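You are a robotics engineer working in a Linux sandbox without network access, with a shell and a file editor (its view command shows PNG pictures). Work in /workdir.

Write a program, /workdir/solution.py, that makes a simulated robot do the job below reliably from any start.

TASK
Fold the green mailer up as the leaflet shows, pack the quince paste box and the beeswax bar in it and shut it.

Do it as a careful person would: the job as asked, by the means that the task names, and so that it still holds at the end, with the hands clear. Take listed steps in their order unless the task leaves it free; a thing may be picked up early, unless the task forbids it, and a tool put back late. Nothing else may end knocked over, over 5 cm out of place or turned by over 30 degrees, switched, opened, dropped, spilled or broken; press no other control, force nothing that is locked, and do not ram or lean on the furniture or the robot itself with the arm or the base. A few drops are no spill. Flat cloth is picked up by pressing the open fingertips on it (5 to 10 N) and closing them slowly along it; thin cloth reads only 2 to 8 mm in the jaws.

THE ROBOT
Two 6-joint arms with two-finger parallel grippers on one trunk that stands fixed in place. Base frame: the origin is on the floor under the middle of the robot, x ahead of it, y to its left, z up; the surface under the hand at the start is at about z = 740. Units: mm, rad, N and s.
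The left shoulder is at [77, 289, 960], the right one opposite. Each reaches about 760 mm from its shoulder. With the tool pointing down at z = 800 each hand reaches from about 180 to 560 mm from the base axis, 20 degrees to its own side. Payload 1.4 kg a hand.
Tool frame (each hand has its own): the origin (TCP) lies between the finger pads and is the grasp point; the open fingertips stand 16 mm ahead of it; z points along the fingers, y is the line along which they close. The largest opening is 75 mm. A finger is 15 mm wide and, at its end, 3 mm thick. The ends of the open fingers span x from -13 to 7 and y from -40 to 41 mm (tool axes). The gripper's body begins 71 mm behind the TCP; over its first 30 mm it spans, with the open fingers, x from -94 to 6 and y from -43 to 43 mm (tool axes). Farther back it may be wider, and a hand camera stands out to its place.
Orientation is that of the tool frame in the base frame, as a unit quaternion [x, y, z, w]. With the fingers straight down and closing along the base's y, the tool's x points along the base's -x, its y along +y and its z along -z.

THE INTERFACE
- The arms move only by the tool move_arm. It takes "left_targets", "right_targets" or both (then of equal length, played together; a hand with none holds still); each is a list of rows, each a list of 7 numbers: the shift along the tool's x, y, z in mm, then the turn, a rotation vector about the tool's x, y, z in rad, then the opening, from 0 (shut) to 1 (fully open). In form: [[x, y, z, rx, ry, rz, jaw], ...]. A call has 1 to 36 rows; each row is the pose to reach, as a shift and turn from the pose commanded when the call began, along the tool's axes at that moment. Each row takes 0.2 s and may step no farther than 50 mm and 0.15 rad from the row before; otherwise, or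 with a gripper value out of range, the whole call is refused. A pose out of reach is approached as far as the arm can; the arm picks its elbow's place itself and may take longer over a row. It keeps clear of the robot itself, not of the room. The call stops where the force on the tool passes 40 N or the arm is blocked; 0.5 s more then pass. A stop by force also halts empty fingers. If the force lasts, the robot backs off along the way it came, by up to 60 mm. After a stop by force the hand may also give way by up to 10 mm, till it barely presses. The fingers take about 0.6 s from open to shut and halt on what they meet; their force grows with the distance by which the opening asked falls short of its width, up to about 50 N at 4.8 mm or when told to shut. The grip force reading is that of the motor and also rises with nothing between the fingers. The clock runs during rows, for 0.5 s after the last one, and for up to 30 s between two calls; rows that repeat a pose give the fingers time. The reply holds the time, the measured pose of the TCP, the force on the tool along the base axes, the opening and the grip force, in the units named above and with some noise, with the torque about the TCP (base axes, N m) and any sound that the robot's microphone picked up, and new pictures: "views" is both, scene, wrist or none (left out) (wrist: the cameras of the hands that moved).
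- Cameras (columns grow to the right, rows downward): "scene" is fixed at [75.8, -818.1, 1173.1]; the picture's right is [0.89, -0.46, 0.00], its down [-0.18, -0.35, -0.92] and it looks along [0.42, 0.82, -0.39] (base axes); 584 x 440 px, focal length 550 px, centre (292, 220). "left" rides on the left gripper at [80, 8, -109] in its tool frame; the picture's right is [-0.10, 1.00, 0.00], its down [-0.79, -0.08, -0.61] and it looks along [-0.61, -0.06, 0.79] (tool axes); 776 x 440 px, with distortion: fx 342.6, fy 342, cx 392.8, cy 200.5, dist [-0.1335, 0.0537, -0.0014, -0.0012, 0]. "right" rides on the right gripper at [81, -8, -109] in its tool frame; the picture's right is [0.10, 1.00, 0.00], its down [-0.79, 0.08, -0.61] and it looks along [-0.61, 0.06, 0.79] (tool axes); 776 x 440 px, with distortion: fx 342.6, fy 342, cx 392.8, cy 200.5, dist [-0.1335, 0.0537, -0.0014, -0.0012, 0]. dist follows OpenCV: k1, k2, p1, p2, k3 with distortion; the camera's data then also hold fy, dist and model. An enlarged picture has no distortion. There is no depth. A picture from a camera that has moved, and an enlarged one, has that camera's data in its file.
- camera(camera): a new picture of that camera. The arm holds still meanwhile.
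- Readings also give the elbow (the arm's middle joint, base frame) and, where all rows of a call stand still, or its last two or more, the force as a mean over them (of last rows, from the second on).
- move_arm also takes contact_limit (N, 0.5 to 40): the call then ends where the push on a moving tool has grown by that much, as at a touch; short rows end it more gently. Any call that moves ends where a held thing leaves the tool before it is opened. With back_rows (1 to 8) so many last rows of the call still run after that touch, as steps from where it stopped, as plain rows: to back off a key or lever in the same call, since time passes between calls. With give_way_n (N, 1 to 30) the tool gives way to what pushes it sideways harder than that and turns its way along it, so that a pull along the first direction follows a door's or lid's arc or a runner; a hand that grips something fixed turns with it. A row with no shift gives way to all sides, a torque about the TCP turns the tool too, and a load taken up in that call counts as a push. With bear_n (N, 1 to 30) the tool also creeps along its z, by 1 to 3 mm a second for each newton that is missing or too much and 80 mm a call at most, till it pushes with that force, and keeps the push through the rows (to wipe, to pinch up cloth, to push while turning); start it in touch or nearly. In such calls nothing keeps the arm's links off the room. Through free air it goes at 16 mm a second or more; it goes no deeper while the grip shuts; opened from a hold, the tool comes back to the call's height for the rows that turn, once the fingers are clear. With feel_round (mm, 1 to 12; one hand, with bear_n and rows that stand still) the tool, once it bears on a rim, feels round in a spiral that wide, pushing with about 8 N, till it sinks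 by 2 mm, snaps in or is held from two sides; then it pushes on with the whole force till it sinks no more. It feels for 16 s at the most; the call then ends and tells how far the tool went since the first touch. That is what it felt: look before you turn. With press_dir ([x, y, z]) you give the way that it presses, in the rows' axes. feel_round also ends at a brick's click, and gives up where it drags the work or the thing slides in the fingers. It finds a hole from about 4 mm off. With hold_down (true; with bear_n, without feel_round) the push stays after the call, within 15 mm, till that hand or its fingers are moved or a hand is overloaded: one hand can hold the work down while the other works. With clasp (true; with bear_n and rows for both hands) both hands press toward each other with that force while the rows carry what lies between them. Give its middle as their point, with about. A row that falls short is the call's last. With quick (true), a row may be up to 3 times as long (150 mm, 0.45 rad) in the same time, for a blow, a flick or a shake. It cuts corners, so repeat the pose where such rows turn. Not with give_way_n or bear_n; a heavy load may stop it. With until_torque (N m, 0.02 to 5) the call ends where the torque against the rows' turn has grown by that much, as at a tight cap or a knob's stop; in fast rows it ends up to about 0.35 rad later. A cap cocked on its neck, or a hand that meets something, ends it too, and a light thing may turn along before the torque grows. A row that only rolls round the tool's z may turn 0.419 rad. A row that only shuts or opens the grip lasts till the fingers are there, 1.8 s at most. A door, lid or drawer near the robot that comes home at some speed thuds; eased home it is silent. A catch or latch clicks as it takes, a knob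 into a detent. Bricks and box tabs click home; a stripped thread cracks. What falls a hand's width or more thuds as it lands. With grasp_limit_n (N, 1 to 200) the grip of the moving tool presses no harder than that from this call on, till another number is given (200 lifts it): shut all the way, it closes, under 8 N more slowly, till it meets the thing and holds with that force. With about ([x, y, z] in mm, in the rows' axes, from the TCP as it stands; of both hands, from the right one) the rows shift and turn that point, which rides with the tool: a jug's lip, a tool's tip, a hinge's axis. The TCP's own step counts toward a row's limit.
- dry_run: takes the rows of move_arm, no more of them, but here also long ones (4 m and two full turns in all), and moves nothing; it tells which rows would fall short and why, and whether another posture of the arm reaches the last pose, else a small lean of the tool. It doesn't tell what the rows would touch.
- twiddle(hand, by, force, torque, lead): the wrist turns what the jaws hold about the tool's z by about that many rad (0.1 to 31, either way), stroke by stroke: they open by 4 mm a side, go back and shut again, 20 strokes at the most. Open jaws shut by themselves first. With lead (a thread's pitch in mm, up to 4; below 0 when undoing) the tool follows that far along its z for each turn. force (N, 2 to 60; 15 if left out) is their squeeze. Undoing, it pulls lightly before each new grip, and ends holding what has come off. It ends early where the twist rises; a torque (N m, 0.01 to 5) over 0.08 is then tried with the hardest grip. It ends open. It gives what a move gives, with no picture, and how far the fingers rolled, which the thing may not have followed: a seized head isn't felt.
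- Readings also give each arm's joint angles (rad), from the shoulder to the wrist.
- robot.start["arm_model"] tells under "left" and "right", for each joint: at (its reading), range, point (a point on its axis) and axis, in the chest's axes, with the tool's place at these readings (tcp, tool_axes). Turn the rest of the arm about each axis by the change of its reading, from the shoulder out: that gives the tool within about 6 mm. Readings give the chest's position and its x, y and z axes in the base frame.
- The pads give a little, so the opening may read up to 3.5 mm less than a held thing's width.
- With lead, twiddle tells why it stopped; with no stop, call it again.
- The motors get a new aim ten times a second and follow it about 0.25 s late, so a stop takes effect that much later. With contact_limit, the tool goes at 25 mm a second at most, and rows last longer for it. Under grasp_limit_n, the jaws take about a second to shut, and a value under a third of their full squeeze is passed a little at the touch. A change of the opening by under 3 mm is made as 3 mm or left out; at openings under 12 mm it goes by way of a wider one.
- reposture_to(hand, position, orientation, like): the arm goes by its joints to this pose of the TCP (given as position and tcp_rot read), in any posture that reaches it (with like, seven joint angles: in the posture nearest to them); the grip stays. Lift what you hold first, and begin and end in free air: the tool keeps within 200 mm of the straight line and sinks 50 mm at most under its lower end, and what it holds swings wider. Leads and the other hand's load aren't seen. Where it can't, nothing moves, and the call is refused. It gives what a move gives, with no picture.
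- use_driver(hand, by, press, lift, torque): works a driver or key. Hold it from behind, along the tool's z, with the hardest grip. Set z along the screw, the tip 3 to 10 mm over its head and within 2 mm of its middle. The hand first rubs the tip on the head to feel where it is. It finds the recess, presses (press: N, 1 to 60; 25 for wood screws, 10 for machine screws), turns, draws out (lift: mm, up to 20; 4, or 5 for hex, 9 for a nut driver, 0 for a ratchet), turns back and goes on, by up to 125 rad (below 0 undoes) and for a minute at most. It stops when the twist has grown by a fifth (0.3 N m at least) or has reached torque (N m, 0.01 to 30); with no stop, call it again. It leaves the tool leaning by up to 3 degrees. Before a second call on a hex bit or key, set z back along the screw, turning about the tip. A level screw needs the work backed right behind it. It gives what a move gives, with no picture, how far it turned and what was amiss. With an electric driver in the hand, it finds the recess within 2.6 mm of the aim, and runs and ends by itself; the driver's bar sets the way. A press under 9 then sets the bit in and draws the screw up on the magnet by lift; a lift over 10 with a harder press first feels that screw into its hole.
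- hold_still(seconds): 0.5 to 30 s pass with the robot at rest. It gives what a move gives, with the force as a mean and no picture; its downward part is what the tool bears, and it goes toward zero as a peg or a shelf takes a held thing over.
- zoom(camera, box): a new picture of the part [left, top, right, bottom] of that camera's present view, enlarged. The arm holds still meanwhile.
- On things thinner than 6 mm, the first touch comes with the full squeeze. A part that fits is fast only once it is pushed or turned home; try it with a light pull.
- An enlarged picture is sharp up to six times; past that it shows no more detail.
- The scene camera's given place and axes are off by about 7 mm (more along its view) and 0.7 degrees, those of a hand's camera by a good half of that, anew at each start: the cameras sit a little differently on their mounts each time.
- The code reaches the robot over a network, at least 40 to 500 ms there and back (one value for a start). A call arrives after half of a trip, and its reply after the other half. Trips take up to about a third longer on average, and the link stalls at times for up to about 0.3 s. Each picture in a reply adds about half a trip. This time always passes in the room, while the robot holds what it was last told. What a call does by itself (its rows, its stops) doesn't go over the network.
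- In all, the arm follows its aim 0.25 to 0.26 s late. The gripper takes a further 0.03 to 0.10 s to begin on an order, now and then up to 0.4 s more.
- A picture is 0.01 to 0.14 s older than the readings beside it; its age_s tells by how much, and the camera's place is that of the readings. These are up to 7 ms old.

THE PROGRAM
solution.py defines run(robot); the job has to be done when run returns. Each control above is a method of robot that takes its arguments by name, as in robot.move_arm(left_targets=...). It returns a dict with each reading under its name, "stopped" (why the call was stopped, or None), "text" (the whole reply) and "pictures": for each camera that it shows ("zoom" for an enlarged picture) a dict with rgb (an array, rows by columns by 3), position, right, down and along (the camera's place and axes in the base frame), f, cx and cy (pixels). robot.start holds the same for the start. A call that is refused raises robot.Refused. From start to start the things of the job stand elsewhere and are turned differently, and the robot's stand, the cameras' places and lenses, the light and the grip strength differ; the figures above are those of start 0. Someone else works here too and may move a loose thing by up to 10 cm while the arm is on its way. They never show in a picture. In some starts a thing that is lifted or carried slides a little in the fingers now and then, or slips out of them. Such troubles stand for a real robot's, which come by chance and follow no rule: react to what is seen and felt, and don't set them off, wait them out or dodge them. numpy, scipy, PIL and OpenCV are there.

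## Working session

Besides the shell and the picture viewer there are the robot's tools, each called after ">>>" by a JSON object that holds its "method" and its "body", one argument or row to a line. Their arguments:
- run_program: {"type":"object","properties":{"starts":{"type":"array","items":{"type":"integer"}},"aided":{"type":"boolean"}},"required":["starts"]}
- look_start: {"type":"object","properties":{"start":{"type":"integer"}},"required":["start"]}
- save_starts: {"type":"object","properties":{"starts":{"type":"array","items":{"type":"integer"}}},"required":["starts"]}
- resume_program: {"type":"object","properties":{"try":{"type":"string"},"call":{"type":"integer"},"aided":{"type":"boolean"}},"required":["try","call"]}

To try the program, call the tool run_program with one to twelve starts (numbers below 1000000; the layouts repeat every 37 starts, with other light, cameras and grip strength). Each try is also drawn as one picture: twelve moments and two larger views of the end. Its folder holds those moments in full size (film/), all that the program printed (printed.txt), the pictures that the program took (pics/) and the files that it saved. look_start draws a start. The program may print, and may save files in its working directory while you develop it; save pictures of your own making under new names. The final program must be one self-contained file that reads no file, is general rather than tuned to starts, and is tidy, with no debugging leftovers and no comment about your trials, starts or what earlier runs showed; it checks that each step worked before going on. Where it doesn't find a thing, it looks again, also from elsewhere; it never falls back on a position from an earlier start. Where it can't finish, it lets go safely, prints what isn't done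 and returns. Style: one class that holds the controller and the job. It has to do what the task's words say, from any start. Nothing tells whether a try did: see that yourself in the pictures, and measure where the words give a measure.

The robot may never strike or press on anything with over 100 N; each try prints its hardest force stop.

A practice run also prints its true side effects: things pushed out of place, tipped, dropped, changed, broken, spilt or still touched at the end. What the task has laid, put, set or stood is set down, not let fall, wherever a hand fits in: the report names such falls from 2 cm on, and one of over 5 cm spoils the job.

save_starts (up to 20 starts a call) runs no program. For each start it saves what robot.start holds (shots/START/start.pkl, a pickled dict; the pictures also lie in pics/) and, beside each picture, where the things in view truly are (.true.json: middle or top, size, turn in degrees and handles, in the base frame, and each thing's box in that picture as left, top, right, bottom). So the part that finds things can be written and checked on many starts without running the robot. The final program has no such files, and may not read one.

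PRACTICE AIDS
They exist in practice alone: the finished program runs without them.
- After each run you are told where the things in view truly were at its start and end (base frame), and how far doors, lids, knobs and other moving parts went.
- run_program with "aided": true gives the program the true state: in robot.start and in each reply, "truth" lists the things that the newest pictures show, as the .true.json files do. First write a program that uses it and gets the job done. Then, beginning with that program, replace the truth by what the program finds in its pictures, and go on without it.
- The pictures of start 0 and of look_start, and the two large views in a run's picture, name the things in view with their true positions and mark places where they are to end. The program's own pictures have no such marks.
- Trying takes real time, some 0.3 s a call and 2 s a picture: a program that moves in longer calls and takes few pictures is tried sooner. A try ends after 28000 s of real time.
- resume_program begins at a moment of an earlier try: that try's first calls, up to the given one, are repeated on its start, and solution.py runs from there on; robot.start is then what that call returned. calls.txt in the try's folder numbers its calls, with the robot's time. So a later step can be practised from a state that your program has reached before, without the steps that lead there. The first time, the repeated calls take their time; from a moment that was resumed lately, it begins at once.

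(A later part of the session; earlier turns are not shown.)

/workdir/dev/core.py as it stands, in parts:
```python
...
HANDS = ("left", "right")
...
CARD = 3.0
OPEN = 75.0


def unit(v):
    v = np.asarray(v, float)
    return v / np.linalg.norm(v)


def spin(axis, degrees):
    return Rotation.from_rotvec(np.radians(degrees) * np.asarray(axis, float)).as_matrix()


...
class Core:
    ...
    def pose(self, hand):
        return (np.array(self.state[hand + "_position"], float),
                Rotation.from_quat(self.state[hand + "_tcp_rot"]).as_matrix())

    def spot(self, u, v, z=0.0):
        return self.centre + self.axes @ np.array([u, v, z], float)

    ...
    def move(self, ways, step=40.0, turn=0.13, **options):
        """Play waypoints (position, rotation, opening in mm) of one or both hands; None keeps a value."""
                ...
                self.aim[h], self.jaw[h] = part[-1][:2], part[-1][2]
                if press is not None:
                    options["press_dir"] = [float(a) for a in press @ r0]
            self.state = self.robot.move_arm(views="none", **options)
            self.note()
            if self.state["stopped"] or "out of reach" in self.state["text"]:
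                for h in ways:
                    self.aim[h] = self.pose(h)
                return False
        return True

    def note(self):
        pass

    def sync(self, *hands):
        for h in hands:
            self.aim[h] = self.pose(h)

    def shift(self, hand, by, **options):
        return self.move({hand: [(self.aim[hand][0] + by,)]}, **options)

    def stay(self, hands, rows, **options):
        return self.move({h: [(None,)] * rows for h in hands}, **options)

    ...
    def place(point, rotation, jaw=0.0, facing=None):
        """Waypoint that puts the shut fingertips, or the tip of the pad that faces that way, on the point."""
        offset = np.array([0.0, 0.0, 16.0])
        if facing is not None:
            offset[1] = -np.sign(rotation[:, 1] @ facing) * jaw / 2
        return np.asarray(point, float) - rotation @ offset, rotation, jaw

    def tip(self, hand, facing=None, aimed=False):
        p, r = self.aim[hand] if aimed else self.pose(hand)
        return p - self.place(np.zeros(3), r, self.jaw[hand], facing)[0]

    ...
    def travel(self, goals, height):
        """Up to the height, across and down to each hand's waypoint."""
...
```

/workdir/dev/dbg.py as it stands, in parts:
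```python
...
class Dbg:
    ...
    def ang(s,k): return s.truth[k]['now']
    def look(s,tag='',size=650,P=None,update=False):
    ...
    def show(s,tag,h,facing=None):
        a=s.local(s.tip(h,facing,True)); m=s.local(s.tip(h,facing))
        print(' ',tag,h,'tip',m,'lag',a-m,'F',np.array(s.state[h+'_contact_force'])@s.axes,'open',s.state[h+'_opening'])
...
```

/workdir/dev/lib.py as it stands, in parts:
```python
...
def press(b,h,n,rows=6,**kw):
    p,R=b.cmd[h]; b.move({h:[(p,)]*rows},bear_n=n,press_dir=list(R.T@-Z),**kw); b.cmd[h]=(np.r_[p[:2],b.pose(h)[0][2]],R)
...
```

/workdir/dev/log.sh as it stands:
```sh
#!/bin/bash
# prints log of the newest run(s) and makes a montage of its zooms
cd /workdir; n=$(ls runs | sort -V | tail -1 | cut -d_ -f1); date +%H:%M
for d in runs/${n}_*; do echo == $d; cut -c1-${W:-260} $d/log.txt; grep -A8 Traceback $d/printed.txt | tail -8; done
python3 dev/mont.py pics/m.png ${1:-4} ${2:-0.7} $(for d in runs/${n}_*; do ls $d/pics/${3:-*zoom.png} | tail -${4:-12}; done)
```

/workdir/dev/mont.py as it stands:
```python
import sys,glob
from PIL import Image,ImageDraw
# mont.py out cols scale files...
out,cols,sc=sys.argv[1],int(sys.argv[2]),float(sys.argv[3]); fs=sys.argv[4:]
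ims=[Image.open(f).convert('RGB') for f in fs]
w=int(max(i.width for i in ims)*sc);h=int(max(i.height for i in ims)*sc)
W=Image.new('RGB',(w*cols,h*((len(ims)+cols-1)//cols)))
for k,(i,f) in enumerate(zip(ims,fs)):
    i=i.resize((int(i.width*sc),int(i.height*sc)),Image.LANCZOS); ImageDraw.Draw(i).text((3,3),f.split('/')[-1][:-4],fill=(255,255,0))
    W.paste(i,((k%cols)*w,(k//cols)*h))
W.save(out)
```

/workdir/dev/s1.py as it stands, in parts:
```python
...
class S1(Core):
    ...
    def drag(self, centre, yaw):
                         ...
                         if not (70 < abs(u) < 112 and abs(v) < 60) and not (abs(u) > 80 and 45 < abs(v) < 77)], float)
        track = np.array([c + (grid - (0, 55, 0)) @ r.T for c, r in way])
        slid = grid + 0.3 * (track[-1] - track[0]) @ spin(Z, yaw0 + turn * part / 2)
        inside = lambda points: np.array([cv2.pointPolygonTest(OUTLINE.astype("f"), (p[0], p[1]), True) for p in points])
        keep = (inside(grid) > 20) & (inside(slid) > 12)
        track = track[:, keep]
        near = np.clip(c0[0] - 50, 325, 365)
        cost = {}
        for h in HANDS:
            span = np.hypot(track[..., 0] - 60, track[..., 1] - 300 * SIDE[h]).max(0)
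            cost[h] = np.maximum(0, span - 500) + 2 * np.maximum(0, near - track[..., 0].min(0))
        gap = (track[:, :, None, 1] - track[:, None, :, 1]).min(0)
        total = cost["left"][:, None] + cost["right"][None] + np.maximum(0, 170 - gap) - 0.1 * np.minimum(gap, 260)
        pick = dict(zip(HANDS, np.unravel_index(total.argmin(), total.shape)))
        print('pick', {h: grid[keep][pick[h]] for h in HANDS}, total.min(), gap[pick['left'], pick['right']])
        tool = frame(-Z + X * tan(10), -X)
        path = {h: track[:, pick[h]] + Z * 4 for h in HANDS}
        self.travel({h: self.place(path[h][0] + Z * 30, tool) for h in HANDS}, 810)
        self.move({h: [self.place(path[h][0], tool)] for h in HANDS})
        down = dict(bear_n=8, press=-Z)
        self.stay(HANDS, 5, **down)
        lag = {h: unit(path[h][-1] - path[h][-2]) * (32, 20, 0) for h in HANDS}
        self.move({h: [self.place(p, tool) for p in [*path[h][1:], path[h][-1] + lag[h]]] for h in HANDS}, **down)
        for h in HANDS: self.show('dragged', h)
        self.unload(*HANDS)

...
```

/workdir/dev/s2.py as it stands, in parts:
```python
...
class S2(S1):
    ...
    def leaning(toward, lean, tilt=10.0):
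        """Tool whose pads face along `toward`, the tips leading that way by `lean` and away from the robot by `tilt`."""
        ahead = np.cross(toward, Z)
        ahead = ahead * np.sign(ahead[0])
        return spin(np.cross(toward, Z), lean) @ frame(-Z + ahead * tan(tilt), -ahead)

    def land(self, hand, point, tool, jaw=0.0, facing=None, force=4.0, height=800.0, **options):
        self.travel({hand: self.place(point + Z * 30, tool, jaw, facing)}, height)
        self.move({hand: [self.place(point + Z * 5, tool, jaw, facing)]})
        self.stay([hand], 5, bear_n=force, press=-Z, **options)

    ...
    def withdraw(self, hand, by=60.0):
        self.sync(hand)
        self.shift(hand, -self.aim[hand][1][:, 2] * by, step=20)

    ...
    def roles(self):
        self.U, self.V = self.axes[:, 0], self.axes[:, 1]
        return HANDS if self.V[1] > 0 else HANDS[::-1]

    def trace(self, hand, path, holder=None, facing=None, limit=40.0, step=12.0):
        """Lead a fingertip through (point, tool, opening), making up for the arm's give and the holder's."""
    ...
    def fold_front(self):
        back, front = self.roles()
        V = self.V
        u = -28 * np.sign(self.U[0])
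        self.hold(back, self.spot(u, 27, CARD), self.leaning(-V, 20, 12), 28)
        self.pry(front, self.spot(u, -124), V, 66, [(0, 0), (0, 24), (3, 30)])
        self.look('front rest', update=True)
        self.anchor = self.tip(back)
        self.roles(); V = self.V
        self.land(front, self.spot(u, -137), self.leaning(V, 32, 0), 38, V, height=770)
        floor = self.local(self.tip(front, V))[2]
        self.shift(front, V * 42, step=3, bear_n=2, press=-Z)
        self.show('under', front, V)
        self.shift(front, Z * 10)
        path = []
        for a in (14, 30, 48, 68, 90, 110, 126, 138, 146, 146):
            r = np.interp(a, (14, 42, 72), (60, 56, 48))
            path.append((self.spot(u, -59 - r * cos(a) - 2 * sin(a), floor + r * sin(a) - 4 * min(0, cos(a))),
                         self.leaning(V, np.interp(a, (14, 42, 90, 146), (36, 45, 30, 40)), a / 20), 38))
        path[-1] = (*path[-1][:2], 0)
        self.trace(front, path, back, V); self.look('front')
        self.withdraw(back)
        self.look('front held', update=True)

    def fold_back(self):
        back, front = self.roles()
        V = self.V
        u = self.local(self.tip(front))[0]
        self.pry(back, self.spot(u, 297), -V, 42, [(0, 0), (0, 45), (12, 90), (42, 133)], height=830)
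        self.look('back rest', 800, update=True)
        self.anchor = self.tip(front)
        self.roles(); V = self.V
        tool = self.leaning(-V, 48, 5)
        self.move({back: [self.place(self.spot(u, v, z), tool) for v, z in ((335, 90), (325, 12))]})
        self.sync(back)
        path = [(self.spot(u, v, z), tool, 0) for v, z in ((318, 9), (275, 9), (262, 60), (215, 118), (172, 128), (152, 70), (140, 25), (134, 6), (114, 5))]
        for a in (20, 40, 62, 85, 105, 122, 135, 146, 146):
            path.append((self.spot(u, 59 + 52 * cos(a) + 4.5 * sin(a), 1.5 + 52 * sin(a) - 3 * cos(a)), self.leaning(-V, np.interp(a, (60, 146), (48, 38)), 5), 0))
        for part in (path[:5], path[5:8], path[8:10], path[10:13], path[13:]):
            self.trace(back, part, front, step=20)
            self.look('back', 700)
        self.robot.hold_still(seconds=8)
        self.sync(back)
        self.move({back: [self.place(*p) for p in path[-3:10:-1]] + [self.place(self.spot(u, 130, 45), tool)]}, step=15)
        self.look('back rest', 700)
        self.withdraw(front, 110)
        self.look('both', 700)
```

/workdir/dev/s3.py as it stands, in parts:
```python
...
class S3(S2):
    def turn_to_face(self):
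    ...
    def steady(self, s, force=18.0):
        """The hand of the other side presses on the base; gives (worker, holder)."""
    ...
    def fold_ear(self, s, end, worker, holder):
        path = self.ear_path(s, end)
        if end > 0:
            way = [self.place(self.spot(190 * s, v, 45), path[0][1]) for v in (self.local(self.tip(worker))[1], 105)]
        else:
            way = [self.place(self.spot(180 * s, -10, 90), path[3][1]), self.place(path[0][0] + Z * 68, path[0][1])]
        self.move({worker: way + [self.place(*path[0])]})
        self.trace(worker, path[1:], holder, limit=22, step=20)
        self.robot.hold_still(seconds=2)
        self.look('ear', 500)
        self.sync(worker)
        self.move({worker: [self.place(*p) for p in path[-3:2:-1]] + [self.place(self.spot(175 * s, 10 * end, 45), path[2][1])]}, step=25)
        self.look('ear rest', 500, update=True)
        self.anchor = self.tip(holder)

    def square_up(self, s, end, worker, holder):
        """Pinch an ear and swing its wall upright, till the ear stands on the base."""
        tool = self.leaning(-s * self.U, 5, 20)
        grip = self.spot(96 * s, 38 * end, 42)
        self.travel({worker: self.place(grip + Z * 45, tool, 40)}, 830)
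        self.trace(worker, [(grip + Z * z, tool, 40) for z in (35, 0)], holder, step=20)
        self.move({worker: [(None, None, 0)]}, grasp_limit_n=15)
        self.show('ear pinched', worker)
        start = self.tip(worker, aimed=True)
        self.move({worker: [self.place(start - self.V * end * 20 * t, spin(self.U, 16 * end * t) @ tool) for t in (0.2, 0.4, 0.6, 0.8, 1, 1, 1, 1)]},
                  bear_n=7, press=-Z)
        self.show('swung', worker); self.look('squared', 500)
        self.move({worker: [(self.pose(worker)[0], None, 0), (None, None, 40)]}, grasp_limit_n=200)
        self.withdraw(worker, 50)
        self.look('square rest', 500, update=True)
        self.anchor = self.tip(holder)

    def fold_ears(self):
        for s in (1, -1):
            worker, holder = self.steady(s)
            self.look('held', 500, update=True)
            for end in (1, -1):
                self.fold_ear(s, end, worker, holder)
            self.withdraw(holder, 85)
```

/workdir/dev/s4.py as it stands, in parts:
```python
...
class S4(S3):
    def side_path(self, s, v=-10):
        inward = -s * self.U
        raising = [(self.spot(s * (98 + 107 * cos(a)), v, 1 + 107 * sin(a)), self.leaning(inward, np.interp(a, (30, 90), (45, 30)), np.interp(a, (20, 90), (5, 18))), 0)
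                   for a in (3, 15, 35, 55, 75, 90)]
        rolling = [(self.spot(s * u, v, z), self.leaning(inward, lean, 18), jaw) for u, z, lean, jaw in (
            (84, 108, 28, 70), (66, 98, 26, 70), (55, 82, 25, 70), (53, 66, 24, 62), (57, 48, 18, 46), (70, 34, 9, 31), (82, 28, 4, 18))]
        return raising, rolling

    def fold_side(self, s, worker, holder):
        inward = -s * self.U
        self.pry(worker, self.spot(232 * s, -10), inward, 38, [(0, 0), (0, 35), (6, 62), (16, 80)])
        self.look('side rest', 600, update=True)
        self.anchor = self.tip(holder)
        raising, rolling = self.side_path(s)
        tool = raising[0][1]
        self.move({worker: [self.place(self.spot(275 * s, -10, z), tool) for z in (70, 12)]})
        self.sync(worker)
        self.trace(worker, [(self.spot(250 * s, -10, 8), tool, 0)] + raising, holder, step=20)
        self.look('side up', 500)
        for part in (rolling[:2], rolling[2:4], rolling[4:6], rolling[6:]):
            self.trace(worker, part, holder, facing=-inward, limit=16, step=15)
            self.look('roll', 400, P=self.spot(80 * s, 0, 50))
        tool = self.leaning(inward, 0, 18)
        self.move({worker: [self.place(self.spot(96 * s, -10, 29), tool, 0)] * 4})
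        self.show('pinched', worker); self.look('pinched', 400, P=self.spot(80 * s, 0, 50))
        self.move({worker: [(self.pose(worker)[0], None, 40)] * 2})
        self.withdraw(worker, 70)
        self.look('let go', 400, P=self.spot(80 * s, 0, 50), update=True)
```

```bash
cd /workdir; bash dev/log.sh 4 0.7 '*zoom.png' 12
```

```text
18:15
== runs/039_start0
# start t None box [432.0, -1.0, 741.0] -89.0 0 {'rfe': 86, 'fw': 77, 'lfe': 89, 'lbe': 85, 'rbe': 89, 'bw': 73}
  hold right tip [ 44.1 -17.4   5.3] lag [-0.1  3.4  2.7] F [ 3.5 -4.6 25.5] open 0.0
    at [-98, 36, 76] err [-2, -2, -1] lag [2, 2, 1] F [-1, 1, 1] holder [44, -17, 5] [5, -6, 26]
    at [-95, 36, 44] err [2, -2, 2] lag [1, 4, -1] F [-1, 0, 2] holder [44, -17, 5] [4, -6, 26]
  ear pinched left tip [-97.8  37.5  42. ] lag [3.6 3.  0.8] F [-0.8 -3.6  0.1] open 2.9
  swung left tip [-96.2  25.7  30.2] lag [ 2.  -5.3 12.6] F [ 1.1 -4.5 11.6] open 3.1
# squared t None box [433.0, -1.0, 741.0] -89.0 0 {'rfe': 86, 'fw': 77, 'lfe': 89, 'lbe': 88, 'rbe': 89, 'bw': 91}
  !! 252.3 ['stopped in row 2 (left hand): the force on the tool passed its limit at 40 N (the readings are from after the stop); the commanded pose is now the measured one']
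# square rest t None box [435.0, -1.0, 741.0] -90.0 0 {'rfe': 86, 'fw': 77, 'lfe': 89, 'lbe': 85, 'rbe': 89, 'bw': 82}
    at [-96, -38, 78] err [0, 0, 1] lag [0, 0, -1] F [0, -1, 2] holder [42, -18, 8] [2, -1, 7]
    at [-95, -38, 40] err [1, 0, -2] lag [-1, 1, 1] F [0, 0, 2] holder [42, -18, 8] [0, 0, 6]
  ear pinched left tip [-97.4 -38.5  38.6] lag [1.8 1.  2.2] F [1.6 2.  2.4] open 3.1
  swung left tip [-98.5 -28.1  32.6] lag [ 2.6 10.6  8.2] F [-0.2 -4.9  9.2] open 3.2
# squared t None box [435.0, 1.0, 741.0] -91.0 0 {'rfe': 86, 'fw': 92, 'lfe': 88, 'lbe': 85, 'rbe': 89, 'bw': 81}
# square rest t None box [435.0, 1.0, 741.0] -91.0 0 {'rfe': 86, 'fw': 87, 'lfe': 87, 'lbe': 85, 'rbe': 89, 'bw': 81}
  hold left tip [-45.2 -12.9   0.3] lag [ 1.2 -1.1  7.7] F [-5.5 -7.8 25.9] open 0.0
  nipped right tip [225.5 -11.5  -0.3] lag [-31.5   1.5   5.3] F [10.5  2.3  6.9] open 60.7
  up right tip [181.1 -10.5  82.9] lag [-3.1  0.5  7.1] F [-0.4  0.6 -1.6] open 59.8
# pried t None box [435.0, 1.0, 741.0] -91.0 0 {'rfe': 86, 'fw': 87, 'lfe': 87, 'lbe': 85, 'rbe': 89, 'rwt': 10, 'bw': 81}
# side rest t None box [435.0, 1.0, 741.0] -91.0 0 {'rfe': 86, 'fw': 87, 'lfe': 87, 'lbe': 85, 'rbe': 89, 'rwt': 10, 'bw': 81}
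    at [251, -12, 7] err [1, -2, -1] lag [-1, 2, 1] F [1, 3, -2] holder [-45, -13, 0] [-4, -5, 25]
    at [226, -11, 1] err [21, -1, -6] lag [-22, 3, 7] F [24, -1, 15] holder [-45, -13, 0] [-4, -5, 25]
  !! 293.9 ['stopped in row 2 (left hand): the force on the tool passed its limit at 40 N (the readings are from after the stop); the commanded pose is now the measured one']
    at [227, -8, 2] err [26, 1, -27] lag [0, 0, 0] F [0, -2, 2] holder [-47, -10, 3] [-1, -1, 2]
    at [185, -7, 57] err [2, 0, -6] lag [-2, 0, 6] F [2, 1, -3] holder [-48, -10, 3] [0, 0, 3]
    at [154, -8, 93] err [-2, -1, 4] lag [0, 1, 2] F [3, 4, -1] holder [-48, -10, 3] [0, -1, 4]
    at [123, -9, 104] err [1, -2, 0] lag [-1, 3, 2] F [1, 0, -2] holder [-48, -10, 3] [-1, -1, 4]
    at [95, -6, 111] err [0, 0, 3] lag [-1, 3, 0] F [1, 0, -2] holder [-48, -10, 3] [-1, 0, 4]
# side up t None box [440.0, 14.0, 741.0] -91.0 0 {'rfe': 87, 'fw': 86, 'lfe': 87, 'lbe': 84, 'rbe': 88, 'row': 72, 'rwt': 23, 'bw': 80, 'riw': 8}
    at [79, -4, 112] err [-2, 3, 4] lag [1, 1, -4] F [0, 0, 1] holder [-48, -9, 3] [-2, 0, 4]
    at [62, -6, 98] err [-1, 1, 0] lag [2, 0, -4] F [3, -2, 3] holder [-48, -9, 3] [-1, 0, 5]
# roll t None box [440.0, 14.0, 741.0] -91.0 0 {'rfe': 90, 'fw': 86, 'lfe': 87, 'lbe': 84, 'rbe': 90, 'row': 90, 'rwt': 32, 'bw': 80, 'riw': 12}
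    at [51, -6, 84] err [-1, 1, 2] lag [3, 0, -6] F [2, 3, 3] holder [-48, -9, 3] [-1, -1, 3]
    at [48, -6, 70] err [-2, 0, 4] lag [5, 0, -10] F [1, 1, 6] holder [-48, -9, 3] [-2, -1, 4]
# roll t None box [440.0, 14.0, 741.0] -91.0 0 {'rfe': 90, 'fw': 86, 'lfe': 87, 'lbe': 84, 'rbe': 95, 'row': 90, 'rwt': 72, 'bw': 81, 'riw': 32}
    at [51, -5, 47] err [-3, 1, -1] lag [9, -2, -11] F [0, -3, 4] holder [-48, -9, 3] [-1, 0, 5]
    at [63, -5, 32] err [-4, 1, -2] lag [14, -3, -10] F [0, -3, 2] holder [-47, -9, 3] [1, -1, 4]
# roll t None box [440.0, 12.0, 741.0] -91.0 0 {'rfe': 89, 'fw': 86, 'lfe': 87, 'lbe': 84, 'rbe': 89, 'row': 89, 'rwt': 70, 'bw': 81, 'riw': 92}
    at [79, -6, 27] err [-1, 0, -1] lag [14, -3, -8] F [-3, 2, 1] holder [-44, -9, 3] [-1, -2, 4]
# roll t None box [439.0, 2.0, 741.0] -91.0 0 {'rfe': 90, 'fw': 86, 'lfe': 87, 'lbe': 84, 'rbe': 89, 'row': 89, 'rwt': 68, 'bw': 82, 'riw': 103}
  pinched right tip [94.  -9.3 31.5] lag [ 2.  -0.7 -2.5] F [ 1.3 -3.3 -3.5] open 8.6
# pinched t None box [437.0, -6.0, 745.0] -91.0 2 {'rfe': 90, 'low': 2, 'fw': 86, 'lfe': 87, 'lbe': 84, 'rbe': 90, 'row': 90, 'rwt': 70, 'bw': 82, 'riw': 110}
# let go t None box [435.0, -14.0, 741.0] -91.0 0 {'rfe': 86, 'fw': 86, 'lfe': 87, 'lbe': 84, 'rbe': 89, 'row': 50, 'rwt': 38, 'bw': 81, 'riw': 59}
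```

View /workdir/pics/m.png

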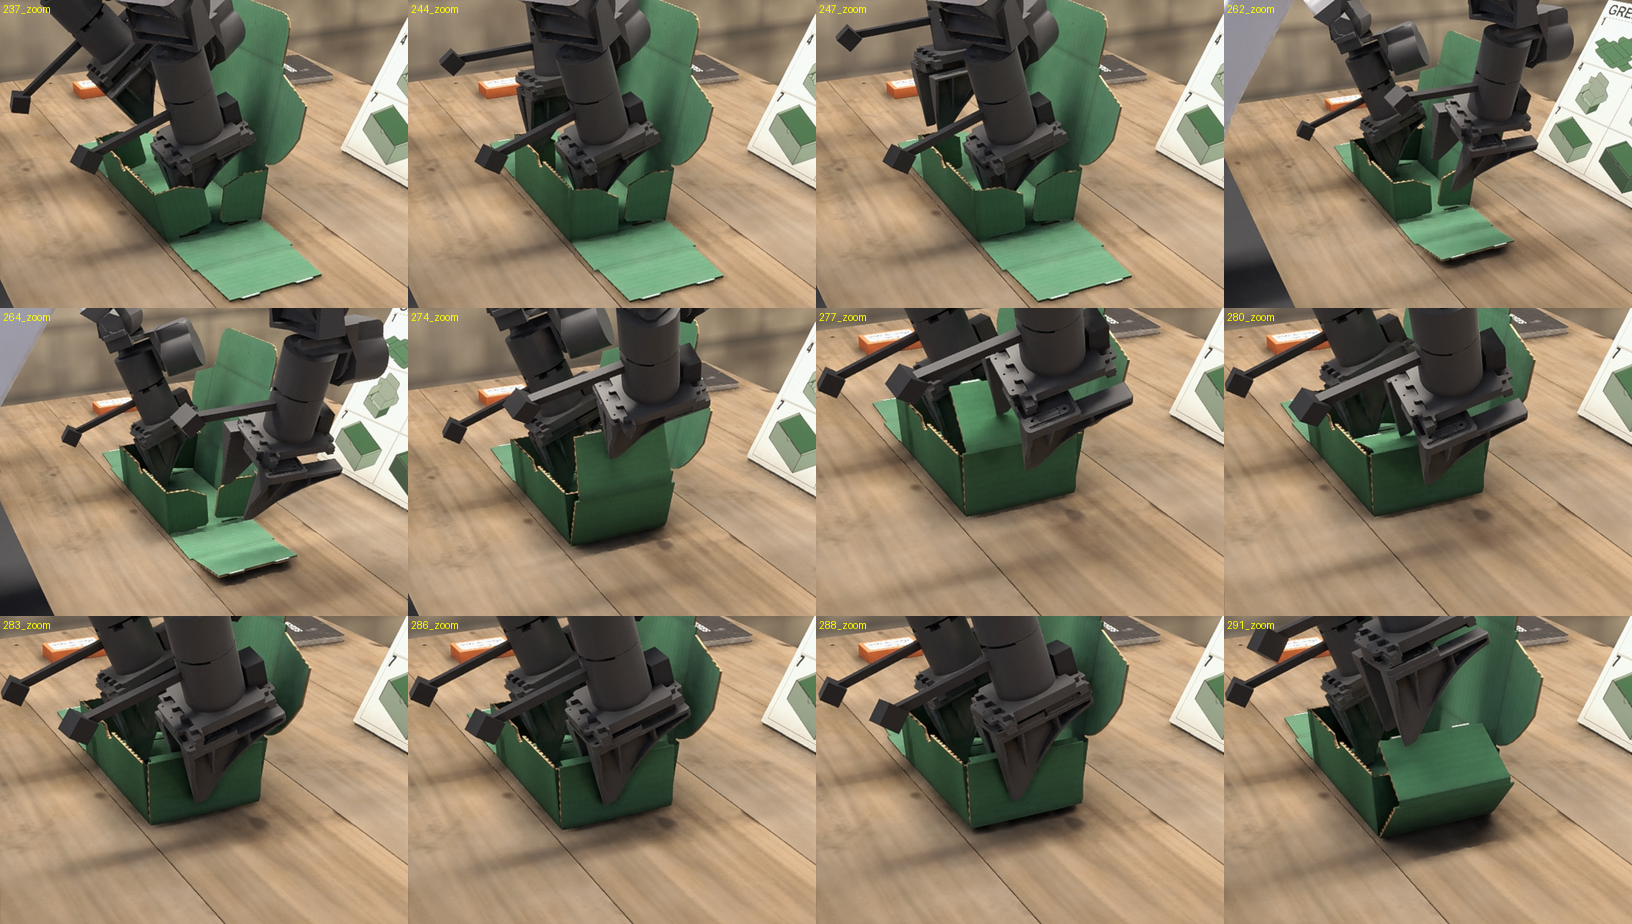

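```bash
cd /workdir
grep -n "at \[" runs/034_start0/log.txt | sed -n '6,10p;24,28p' | cut -c1-150
python3 - <<'E'
p='/workdir/dev/core.py'; t=open(p).read()
t=t.replace('''                return False
        return True
''','''                return False
            for h in ways if press is not None else ():
                crept = (self.aim[h][0] - self.pose(h)[0])[2] + options["bear_n"] / STIFF
                self.aim[h] = (self.aim[h][0] - press * crept / press[2], self.aim[h][1])
        return True
''').replace("OPEN = 75.0\n","OPEN = 75.0\nSTIFF = 4.0\n")
open(p,'w').write(t)
p='/workdir/dev/s1.py'; t=open(p).read()
t=t.replace('''        lag = {h: unit''','''        for h in HANDS:
            path[h][:, 2] = self.tip(h, aimed=True)[2]
        lag = {h: unit''')
open(p,'w').write(t)
p='/workdir/dev/s4.py'; t=open(p).read()
a=t.index("        self.look('side up', 500)\n")+len("        self.look('side up', 500)\n")
t=t[:a]+'''        self.roll(s, worker, holder)

    def roll(self, s, worker, holder):
        inward = -s * self.U
        rolling = self.side_path(s)[1]
'''+t[a:]
t=t.replace('''        self.move({worker: [self.place(self.spot(275 * s, -10, z), tool) for z in (70, 12)]})
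        self.sync(worker)
        self.trace(worker, [(self.spot(250 * s, -10, 8), tool, 0)] + raising, holder, step=20)
''','''        self.land(worker, self.spot(246 * s, -10), tool, force=2.5, height=810)
        self.shift(worker, inward * 36, step=3, bear_n=2, press=-Z)
        self.show('under', worker)
        self.shift(worker, Z * 12)
        self.trace(worker, raising[1:], holder, step=20)
''').replace("[(0, 0), (0, 35), (6, 62), (16, 80)]","[(0, 0), (2, 30), (12, 55), (26, 75)]")
open(p,'w').write(t)
E
cat > solution.py <<'E'
import sys
sys.path.insert(0,'/workdir/dev')
from dbg import *
from s4 import *
class J(Dbg,S4): pass
def run(robot):
    j=J(robot); j.look('start',update=True); j.roles()
    j.withdraw('left',90); j.shift('right',Z*50)
    s=-1; h='left'; w='right'; end=1
    tool = j.leaning(-s * j.U, 5, 20)
    grip = j.spot(96 * s, 33, 42)
    j.travel({h: j.place(grip + Z * 45, tool, 40), w: j.place(j.spot(200,-10,100),j.leaning(-j.U,35,15))}, 850)
    j.trace(h, [(grip + Z * z, tool, 40) for z in (35, 0)], step=20)
    j.move({h: [(None, None, 0)]})
    start = j.tip(h, aimed=True)
    j.move({h: [j.place(start - j.V * 10 * t, spin(j.U, 10 * t) @ tool) for t in (0.2, 0.4, 0.6, 0.8, 1, 1, 1, 1)]},bear_n=8, press=-Z)
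    j.stay([h],4,bear_n=14,press=-Z,hold_down=True); j.show('hold',h)
    j.look('held',500,update=True); j.anchor=j.tip(h)
    j.trace(w,[(j.spot(u,-10,z),j.leaning(-j.U,30,18),0) for u,z in ((190,75),(150,80),(120,95),(100,102))],h)
    j.look('up',500)
    j.roll(1,w,h)
E
```

```text
12:    at [-27, -42, 52] err [0, 4, 3] lag [7, 10, -1] F [-1, -4, 4] holder [-29, 24, 1] [-3, 10, 27]
13:    at [-26, -30, 45] err [2, 3, 2] lag [6, 8, -2] F [0, -3, 3] holder [-29, 24, 1] [-2, 9, 27]
14:    at [-26, -22, 39] err [1, 4, 1] lag [5, 5, -4] F [0, -4, 7] holder [-29, 24, 1] [-3, 10, 27]
15:    at [-27, -19, 36] err [1, 2, 3] lag [5, 4, -7] F [0, -6, 11] holder [-29, 24, 1] [-3, 10, 26]
16:    at [-27, -19, 34] err [0, 3, 1] lag [5, 2, -9] F [1, -6, 11] holder [-29, 24, 1] [-3, 10, 27]
40:    at [-30, 47, 56] err [-2, -3, 4] lag [-1, -5, 3] F [0, 4, -1] holder [-28, -18, 35] [1, -3, 8]
42:    at [-29, 33, 52] err [-1, -2, 5] lag [0, -4, -1] F [1, 8, 5] holder [-27, -18, 35] [-1, -6, 6]
44:    at [-29, 23, 44] err [-2, -2, 4] lag [2, -2, -5] F [-6, 7, 7] holder [-25, -18, 36] [-1, -6, 3]
46:    at [-29, 17, 38] err [-3, -1, 5] lag [6, -1, -10] F [-6, 10, 13] holder [-25, -18, 36] [1, -5, 6]
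47:    at [-29, 15, 35] err [-3, -2, 2] lag [9, 1, -13] F [-5, 10, 13] holder [-25, -18, 35] [1, -5, 7]
```

```bash
cd /workdir; tail -1 runs/039_start0/calls.txt
```

```text
249 310.8 s zoom
```

>>> {"method": "resume_program", "body": {
  "try": "039_start0",
  "call": 249,
  "aided": true
}}

```text
start 0: the program ran to its end; ended at 340 s after 32 calls; force stops 2, the hardest at 40 N; side effects: farm box left back ear is still touched; farm box right inner is still touched; picture: runs/040_start0/film.png
truly, at the start (base frame, mm): green mailer middle [433.0, -103.0, 741.0], turned -14.0 degrees; quince paste box middle [486.0, 309.0, 749.0], turned 53.0 degrees; green mailer inside top [434.0, -99.0, 743.0], turned -14.0 degrees; beeswax bar middle [346.0, -350.0, 749.0], turned -18.0 degrees; green mailer left lid wing middle [371.0, 101.0, 741.0], turned to 0.0 degrees (shut 90.0, open 0.0); green mailer left back ear middle [338.0, 14.0, 741.0], turned to 0.0 degrees (shut 90.0, open 0.0); green mailer left front ear middle [293.0, -161.0, 741.0], turned to -0.0 degrees (shut 90.0, open 0.0); green mailer left outer wall middle [306.0, -71.0, 741.0], turned to -0.0 degrees (shut 90.0, open 0.0); green mailer lid middle [478.0, 73.0, 741.0], turned to -0.0 degrees (shut 90.0, open 0.0); green mailer left wall top middle [272.0, -62.0, 741.0], turned to 0.0 degrees (shut 90.0, open 0.0); green mailer left inner wall middle [237.0, -53.0, 741.0], turned to 0.0 degrees (shut 90.0, open 0.0); green mailer back wall middle [456.0, -14.0, 741.0], turned to -0.0 degrees (shut 90.0, open 0.0); green mailer front wall middle [411.0, -192.0, 741.0], turned to 0.0 degrees (shut 90.0, open 0.0); green mailer tuck flap middle [499.0, 156.0,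 741.0], turned to -0.0 degrees (shut 90.0, open 0.0); green mailer right lid wing middle [586.0, 45.0, 741.0], turned to 0.0 degrees (shut 90.0, open 0.0); green mailer right front ear middle [528.0, -221.0, 741.0], turned to -0.0 degrees (shut 90.0, open 0.0)
truly, at the end (base frame, mm): green mailer middle [468.0, -9.0, 742.0], turned -86.0 degrees; quince paste box middle [488.0, 462.0, 749.0], turned 0.0 degrees; green mailer inside top [472.0, -8.0, 744.0], turned -86.0 degrees; beeswax bar middle [491.0, -454.0, 749.0], turned 1.0 degrees; green mailer left back ear middle [493.0, 91.0, 772.0], turned to 84.0 degrees (shut 90.0, open 0.0); green mailer right inner wall middle [476.0, -128.0, 827.0], turned to 46.6 degrees (shut 90.0, open 0.0); green mailer right wall top middle [477.0, -147.0, 798.0], turned to 28.9 degrees (shut 90.0, open 0.0); green mailer right front ear middle [435.0, -110.0, 779.0], turned to 80.1 degrees (shut 90.0, open 0.0); green mailer left front ear middle [423.0, 85.0, 777.0], turned to 87.3 degrees (shut 90.0, open 0.0); green mailer left outer wall middle [459.0, 122.0, 741.0], turned to 0.6 degrees (shut 90.0, open 0.0); green mailer right outer wall middle [476.0, -127.0, 769.0], turned to 51.7 degrees (shut 90.0, open 0.0); green mailer left wall top middle [457.0, 158.0, 742.0], turned to 0.1 degrees (shut 90.0, open 0.0); green mailer right back ear middle [505.0, -101.0, 773.0], turned to 88.8 degrees (shut 90.0, open 0.0); green mailer left lid wing middle [519.0, 107.0, 864.0], turned to -1.1 degrees (shut 90.0, open 0.0); green mailer right lid wing middle [533.0, -115.0, 866.0], turned to 0.3 degrees (shut 90.0, open 0.0); green mailer back wall middle [525.0, -4.0, 775.0], turned to 92.3 degrees (shut 90.0, open 0.0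)
truly, parts that move: green mailer left lid wing turns from 90 (shut) to 0 (open) degrees: 0 at the start, -1.1 to 0.4 on the way, -1.1 at the end; green mailer left back ear turns from 90 (shut) to 0 (open) degrees: 0 at the start, 0 to 88.1 on the way, 84 at the end; green mailer left front ear turns from 90 (shut) to 0 (open) degrees: -0 at the start, -0 to 89 on the way, 87.3 at the end; green mailer left outer wall turns from 90 (shut) to 0 (open) degrees: -0 at the start, -0 to 3.5 on the way, 0.6 at the end; green mailer lid turns from 90 (shut) to 0 (open) degrees: -0 at the start, -3.9 to -0 on the way, -3 at the end; green mailer left wall top turns from 90 (shut) to 0 (open) degrees: 0 at the start, 0 to 0.1 on the way, 0.1 at the end; green mailer left inner wall turns from 90 (shut) to 0 (open) degrees: 0 at the start, 0 to 0 on the way, 0 at the end; green mailer back wall turns from 90 (shut) to 0 (open) degrees: -0 at the start, -0 to 92.3 on the way, 92.3 at the end
```

```bash
cd /workdir; bash dev/log.sh 4 0.7 '*zoom.png' 8
```

```text
18:19
== runs/040_start0
# start t None box [435.0, -14.0, 741.0] -91.0 0 {'lfe': 87, 'riw': 59, 'lbe': 84, 'fw': 86, 'rfe': 86, 'rwt': 38, 'row': 50, 'bw': 81, 'rbe': 89}
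    at [-97, 33, 76] err [-1, 0, -1] lag [1, 0, 1] F [1, 1, 2]
    at [-97, 32, 42] err [-1, -1, 0] lag [2, 1, 1] F [-1, 0, 1]
  hold left tip [-94.2  33.8  31.1] lag [ -0.3 -10.8  -3.9] F [-1.1 -5.1 13.5] open 2.2
# held t None box [457.0, -26.0, 747.0] -84.0 3 {'lfe': 87, 'riw': 58, 'lbe': 81, 'fw': 86, 'rfe': 86, 'low': 4, 'rwt': 37, 'row': 49, 'bw': 89, 'rbe': 89}
    at [184, -13, 76] err [-6, -3, 1] lag [5, 2, -1] F [1, -5, 1] holder [-103, 25, 31] [-2, -5, 14]
    at [150, -9, 78] err [0, 0, -2] lag [6, 2, 1] F [0, 3, 0] holder [-103, 25, 31] [-3, -5, 15]
    at [121, -8, 94] err [0, 2, -1] lag [6, 1, 2] F [0, 1, -2] holder [-103, 25, 31] [-2, -5, 14]
    at [103, -8, 103] err [2, 1, 1] lag [5, 0, 2] F [0, 0, -2] holder [-103, 26, 30] [-1, -4, 15]
# up t None box [459.0, -27.0, 747.0] -84.0 3 {'lfe': 87, 'riw': 58, 'lbe': 80, 'fw': 86, 'rfe': 86, 'low': 4, 'rwt': 37, 'row': 49, 'bw': 89, 'rbe': 89}
    at [84, -8, 112] err [-1, 1, 4] lag [6, -1, -2] F [-1, 1, 2] holder [-103, 26, 30] [-3, -4, 15]
    at [73, -10, 97] err [6, -1, -1] lag [1, -1, -1] F [2, -1, 5] holder [-103, 26, 30] [-2, -4, 14]
# roll t None box [460.0, -27.0, 746.0] -84.0 3 {'lfe': 87, 'riw': 59, 'lbe': 80, 'fw': 86, 'rfe': 86, 'low': 3, 'rwt': 38, 'row': 50, 'bw': 89, 'rbe': 89, 'llw': -1}
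    at [58, -11, 78] err [2, -2, -4] lag [-1, 2, 3] F [1, -1, 3] holder [-109, 31, 29] [-3, -5, 14]
    at [55, -5, 63] err [8, -2, -3] lag [-9, 4, 5] F [8, -6, 8] holder [-112, 35, 28] [-4, -1, 17]
# roll t None box [467.0, -9.0, 741.0] -86.0 0 {'lfe': 87, 'riw': 89, 'lbe': 84, 'fw': 86, 'rfe': 86, 'rwt': 17, 'row': 49, 'bw': 92, 'rbe': 89, 'llw': -1}
    at [64, -7, 46] err [15, -8, -2] lag [-25, 12, 8] F [13, -8, 12] holder [-112, 35, 28] [-3, -2, 16]
    at [70, -9, 38] err [9, -10, 4] lag [-22, 17, 1] F [10, -8, 15] holder [-112, 35, 28] [-3, -2, 17]
# roll t None box [467.0, -9.0, 741.0] -86.0 0 {'lfe': 87, 'riw': 86, 'lbe': 84, 'fw': 86, 'rfe': 97, 'rwt': 35, 'row': 47, 'bw': 92, 'rbe': 89, 'llw': -1}
    at [81, -9, 28] err [7, -10, 0] lag [-20, 19, 0] F [8, -9, 8] holder [-112, 35, 28] [-5, -1, 18]
# roll t None box [468.0, -8.0, 741.0] -86.0 0 {'lfe': 87, 'riw': 65, 'lbe': 84, 'fw': 86, 'rfe': 86, 'rwt': 40, 'row': 49, 'bw': 92, 'rbe': 89, 'llw': -1}
  pinched right tip [97.7 -7.9 29.2] lag [-1.7 -2.1 -0.2] F [0.2 0.9 0.5] open 49.3
# pinched t None box [468.0, -8.0, 742.0] -86.0 0 {'lfe': 87, 'riw': 60, 'lbe': 84, 'fw': 86, 'rfe': 85, 'rwt': 41, 'row': 46, 'bw': 92, 'rbe': 89, 'llw': -1}
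  !! 339.7 ['stopped in row 3 (right hand): the held thing left the tool; the commanded pose is now the measured one']
# let go t None box [468.0, -9.0, 742.0] -86.0 1 {'lfe': 87, 'riw': 46, 'lbe': 84, 'fw': 86, 'rfe': 80, 'rwt': 29, 'row': 52, 'bw': 92, 'rbe': 89, 'llw': -1}
```

```bash
cd /workdir; python3 - <<'E'
p='/workdir/dev/s2.py'; t=open(p).read()
t=t.replace('''        self.trace(front, path, back, V); self.look('front')
''','''        self.trace(front, path, back, V); self.look('front')
        self.stay([front], 10, bear_n=18, press=unit(V * 0.5 - Z)); self.show('creased', front); self.look('front creased')
''')
t=t.replace('''        self.robot.hold_still(seconds=8)
        self.sync(back)
''','''        self.stay([back], 30, bear_n=22, press=unit(-V * 0.5 - Z)); self.show('creased', back); self.look('back creased', 700)
        self.robot.hold_still(seconds=10); self.look('back creased', 700)
''')
t=t.replace("""            self.trace(back, part, front, step=20)
            self.look('back', 700)
""","""            self.trace(back, part, front, step=20)
        self.look('back', 700)
""")
open(p,'w').write(t)
p='/workdir/dev/s3.py'; t=open(p).read()
t=t.replace("""        self.sync(worker)
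        self.move({worker: [self.place(*p) for p in path[-3:2:-1]]""","""        self.move({worker: [self.place(*p) for p in path[-3:2:-1]]""")
t=t.replace("        self.look('ear', 500)\n","")
t=t.replace("""            worker, holder = self.steady(s)
            self.look('held', 500, update=True)
            for end in (1, -1):
                self.fold_ear(s, end, worker, holder)
            self.withdraw(holder, 85)
""","""            worker, holder = self.steady(s, 24)
            for end in (1, -1):
                self.fold_ear(s, end, worker, holder)
            if s > 0:
                self.withdraw(holder, 85)
        for end in (1, -1):
            self.square_up(s, end, worker, holder)
        return worker, holder
""")
t=t.replace("; self.look('squared', 500)","").replace("""(self.pose(worker)[0], None, 0), (None, None, 40)]}, grasp_limit_n=200)""","""(self.pose(worker)[0], None, 40)] * 2}, grasp_limit_n=200)""")
open(p,'w').write(t)
E
cat > solution.py <<'E'
import sys
sys.path.insert(0,'/workdir/dev')
from dbg import *
from s4 import *
class J(Dbg,S4): pass
def run(robot):
    j=J(robot); j.look('start',update=True)
    j.fold_front(); j.fold_back()
    if min(j.ang('back wall'),j.ang('front wall'))<70: return
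    j.turn_to_face()
    w,h=j.fold_ears()
    j.fold_side(-1,w,h)
E
```

```text
(no output)
```

>>> {"method": "resume_program", "body": {
  "try": "024_start0",
  "call": 26,
  "aided": true
}}

```text
start 0: the program ran to its end; ended at 302 s after 197 calls; force stops 0; side effects: farm box is still touched; picture: runs/041_start0/film.png
truly, at the start (base frame, mm): green mailer middle [433.0, -103.0, 741.0], turned -14.0 degrees; quince paste box middle [486.0, 309.0, 749.0], turned 53.0 degrees; green mailer inside top [434.0, -99.0, 743.0], turned -14.0 degrees; beeswax bar middle [346.0, -350.0, 749.0], turned -18.0 degrees; green mailer left lid wing middle [371.0, 101.0, 741.0], turned to 0.0 degrees (shut 90.0, open 0.0); green mailer left back ear middle [338.0, 14.0, 741.0], turned to 0.0 degrees (shut 90.0, open 0.0); green mailer left front ear middle [293.0, -161.0, 741.0], turned to -0.0 degrees (shut 90.0, open 0.0); green mailer left outer wall middle [306.0, -71.0, 741.0], turned to -0.0 degrees (shut 90.0, open 0.0); green mailer lid middle [478.0, 73.0, 741.0], turned to -0.0 degrees (shut 90.0, open 0.0); green mailer left wall top middle [272.0, -62.0, 741.0], turned to 0.0 degrees (shut 90.0, open 0.0); green mailer left inner wall middle [237.0, -53.0, 741.0], turned to 0.0 degrees (shut 90.0, open 0.0); green mailer back wall middle [456.0, -14.0, 741.0], turned to -0.0 degrees (shut 90.0, open 0.0); green mailer front wall middle [411.0, -192.0, 741.0], turned to 0.0 degrees (shut 90.0, open 0.0); green mailer tuck flap middle [499.0, 156.0, 741.0], turned to -0.0 degrees (shut 90.0, open 0.0); green mailer right lid wing middle [586.0, 45.0, 741.0], turned to 0.0 degrees (shut 90.0, open 0.0); green mailer right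 front ear middle [528.0, -221.0, 741.0], turned to -0.0 degrees (shut 90.0, open 0.0)
truly, at the end (base frame, mm): green mailer middle [434.0, 1.0, 741.0], turned -90.0 degrees; quince paste box middle [488.0, 462.0, 749.0], turned 0.0 degrees; green mailer inside top [438.0, 1.0, 743.0], turned -90.0 degrees; beeswax bar middle [491.0, -454.0, 749.0], turned 1.0 degrees; green mailer right front ear middle [402.0, -96.0, 772.0], turned to 85.4 degrees (shut 90.0, open 0.0); green mailer left inner wall middle [434.0, 115.0, 816.0], turned to 70.6 degrees (shut 90.0, open 0.0); green mailer right back ear middle [469.0, -95.0, 775.0], turned to 89.2 degrees (shut 90.0, open 0.0); green mailer front wall middle [375.0, 1.0, 774.0], turned to 91.3 degrees (shut 90.0, open 0.0); green mailer left front ear middle [402.0, 96.0, 772.0], turned to 89.4 degrees (shut 90.0, open 0.0); green mailer left wall top middle [434.0, 141.0, 795.0], turned to 25.4 degrees (shut 90.0, open 0.0); green mailer right outer wall middle [434.0, -130.0, 742.0], turned to 0.3 degrees (shut 90.0, open 0.0); green mailer left outer wall middle [434.0, 120.0, 767.0], turned to 50.8 degrees (shut 90.0, open 0.0); green mailer back wall middle [496.0, 1.0, 774.0], turned to 84.6 degrees (shut 90.0, open 0.0); green mailer left back ear middle [470.0, 98.0, 775.0], turned to 84.3 degrees (shut 90.0, open 0.0); green mailer right wall top middle [434.0, -166.0, 742.0], turned to 0.0 degrees (shut 90.0, open 0.0); green mailer left lid wing middle [512.0, 112.0, 863.0], turned to -1.0 degrees (shut 90.0, open 0.0)
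truly, parts that move: green mailer left lid wing turns from 90 (shut) to 0 (open) degrees: 0 at the start, -1 to 0.4 on the way, -1 at the end; green mailer left back ear turns from 90 (shut) to 0 (open) degrees: 0 at the start, -48.1 to 150 on the way, 84.3 at the end; green mailer left front ear turns from 90 (shut) to 0 (open) degrees: -0 at the start, -63.7 to 160.3 on the way, 89.4 at the end; green mailer left outer wall turns from 90 (shut) to 0 (open) degrees: -0 at the start, -0 to 90.5 on the way, 50.8 at the end; green mailer lid turns from 90 (shut) to 0 (open) degrees: -0 at the start, -38.6 to 60.7 on the way, -7 at the end; green mailer left wall top turns from 90 (shut) to 0 (open) degrees: 0 at the start, -0.5 to 55.6 on the way, 25.4 at the end; green mailer left inner wall turns from 90 (shut) to 0 (open) degrees: 0 at the start, -0.1 to 131.3 on the way, 70.6 at the end; green mailer back wall turns from 90 (shut) to 0 (open) degrees: -0 at the start, -0.1 to 153.1 on the way, 84.6 at the end
```

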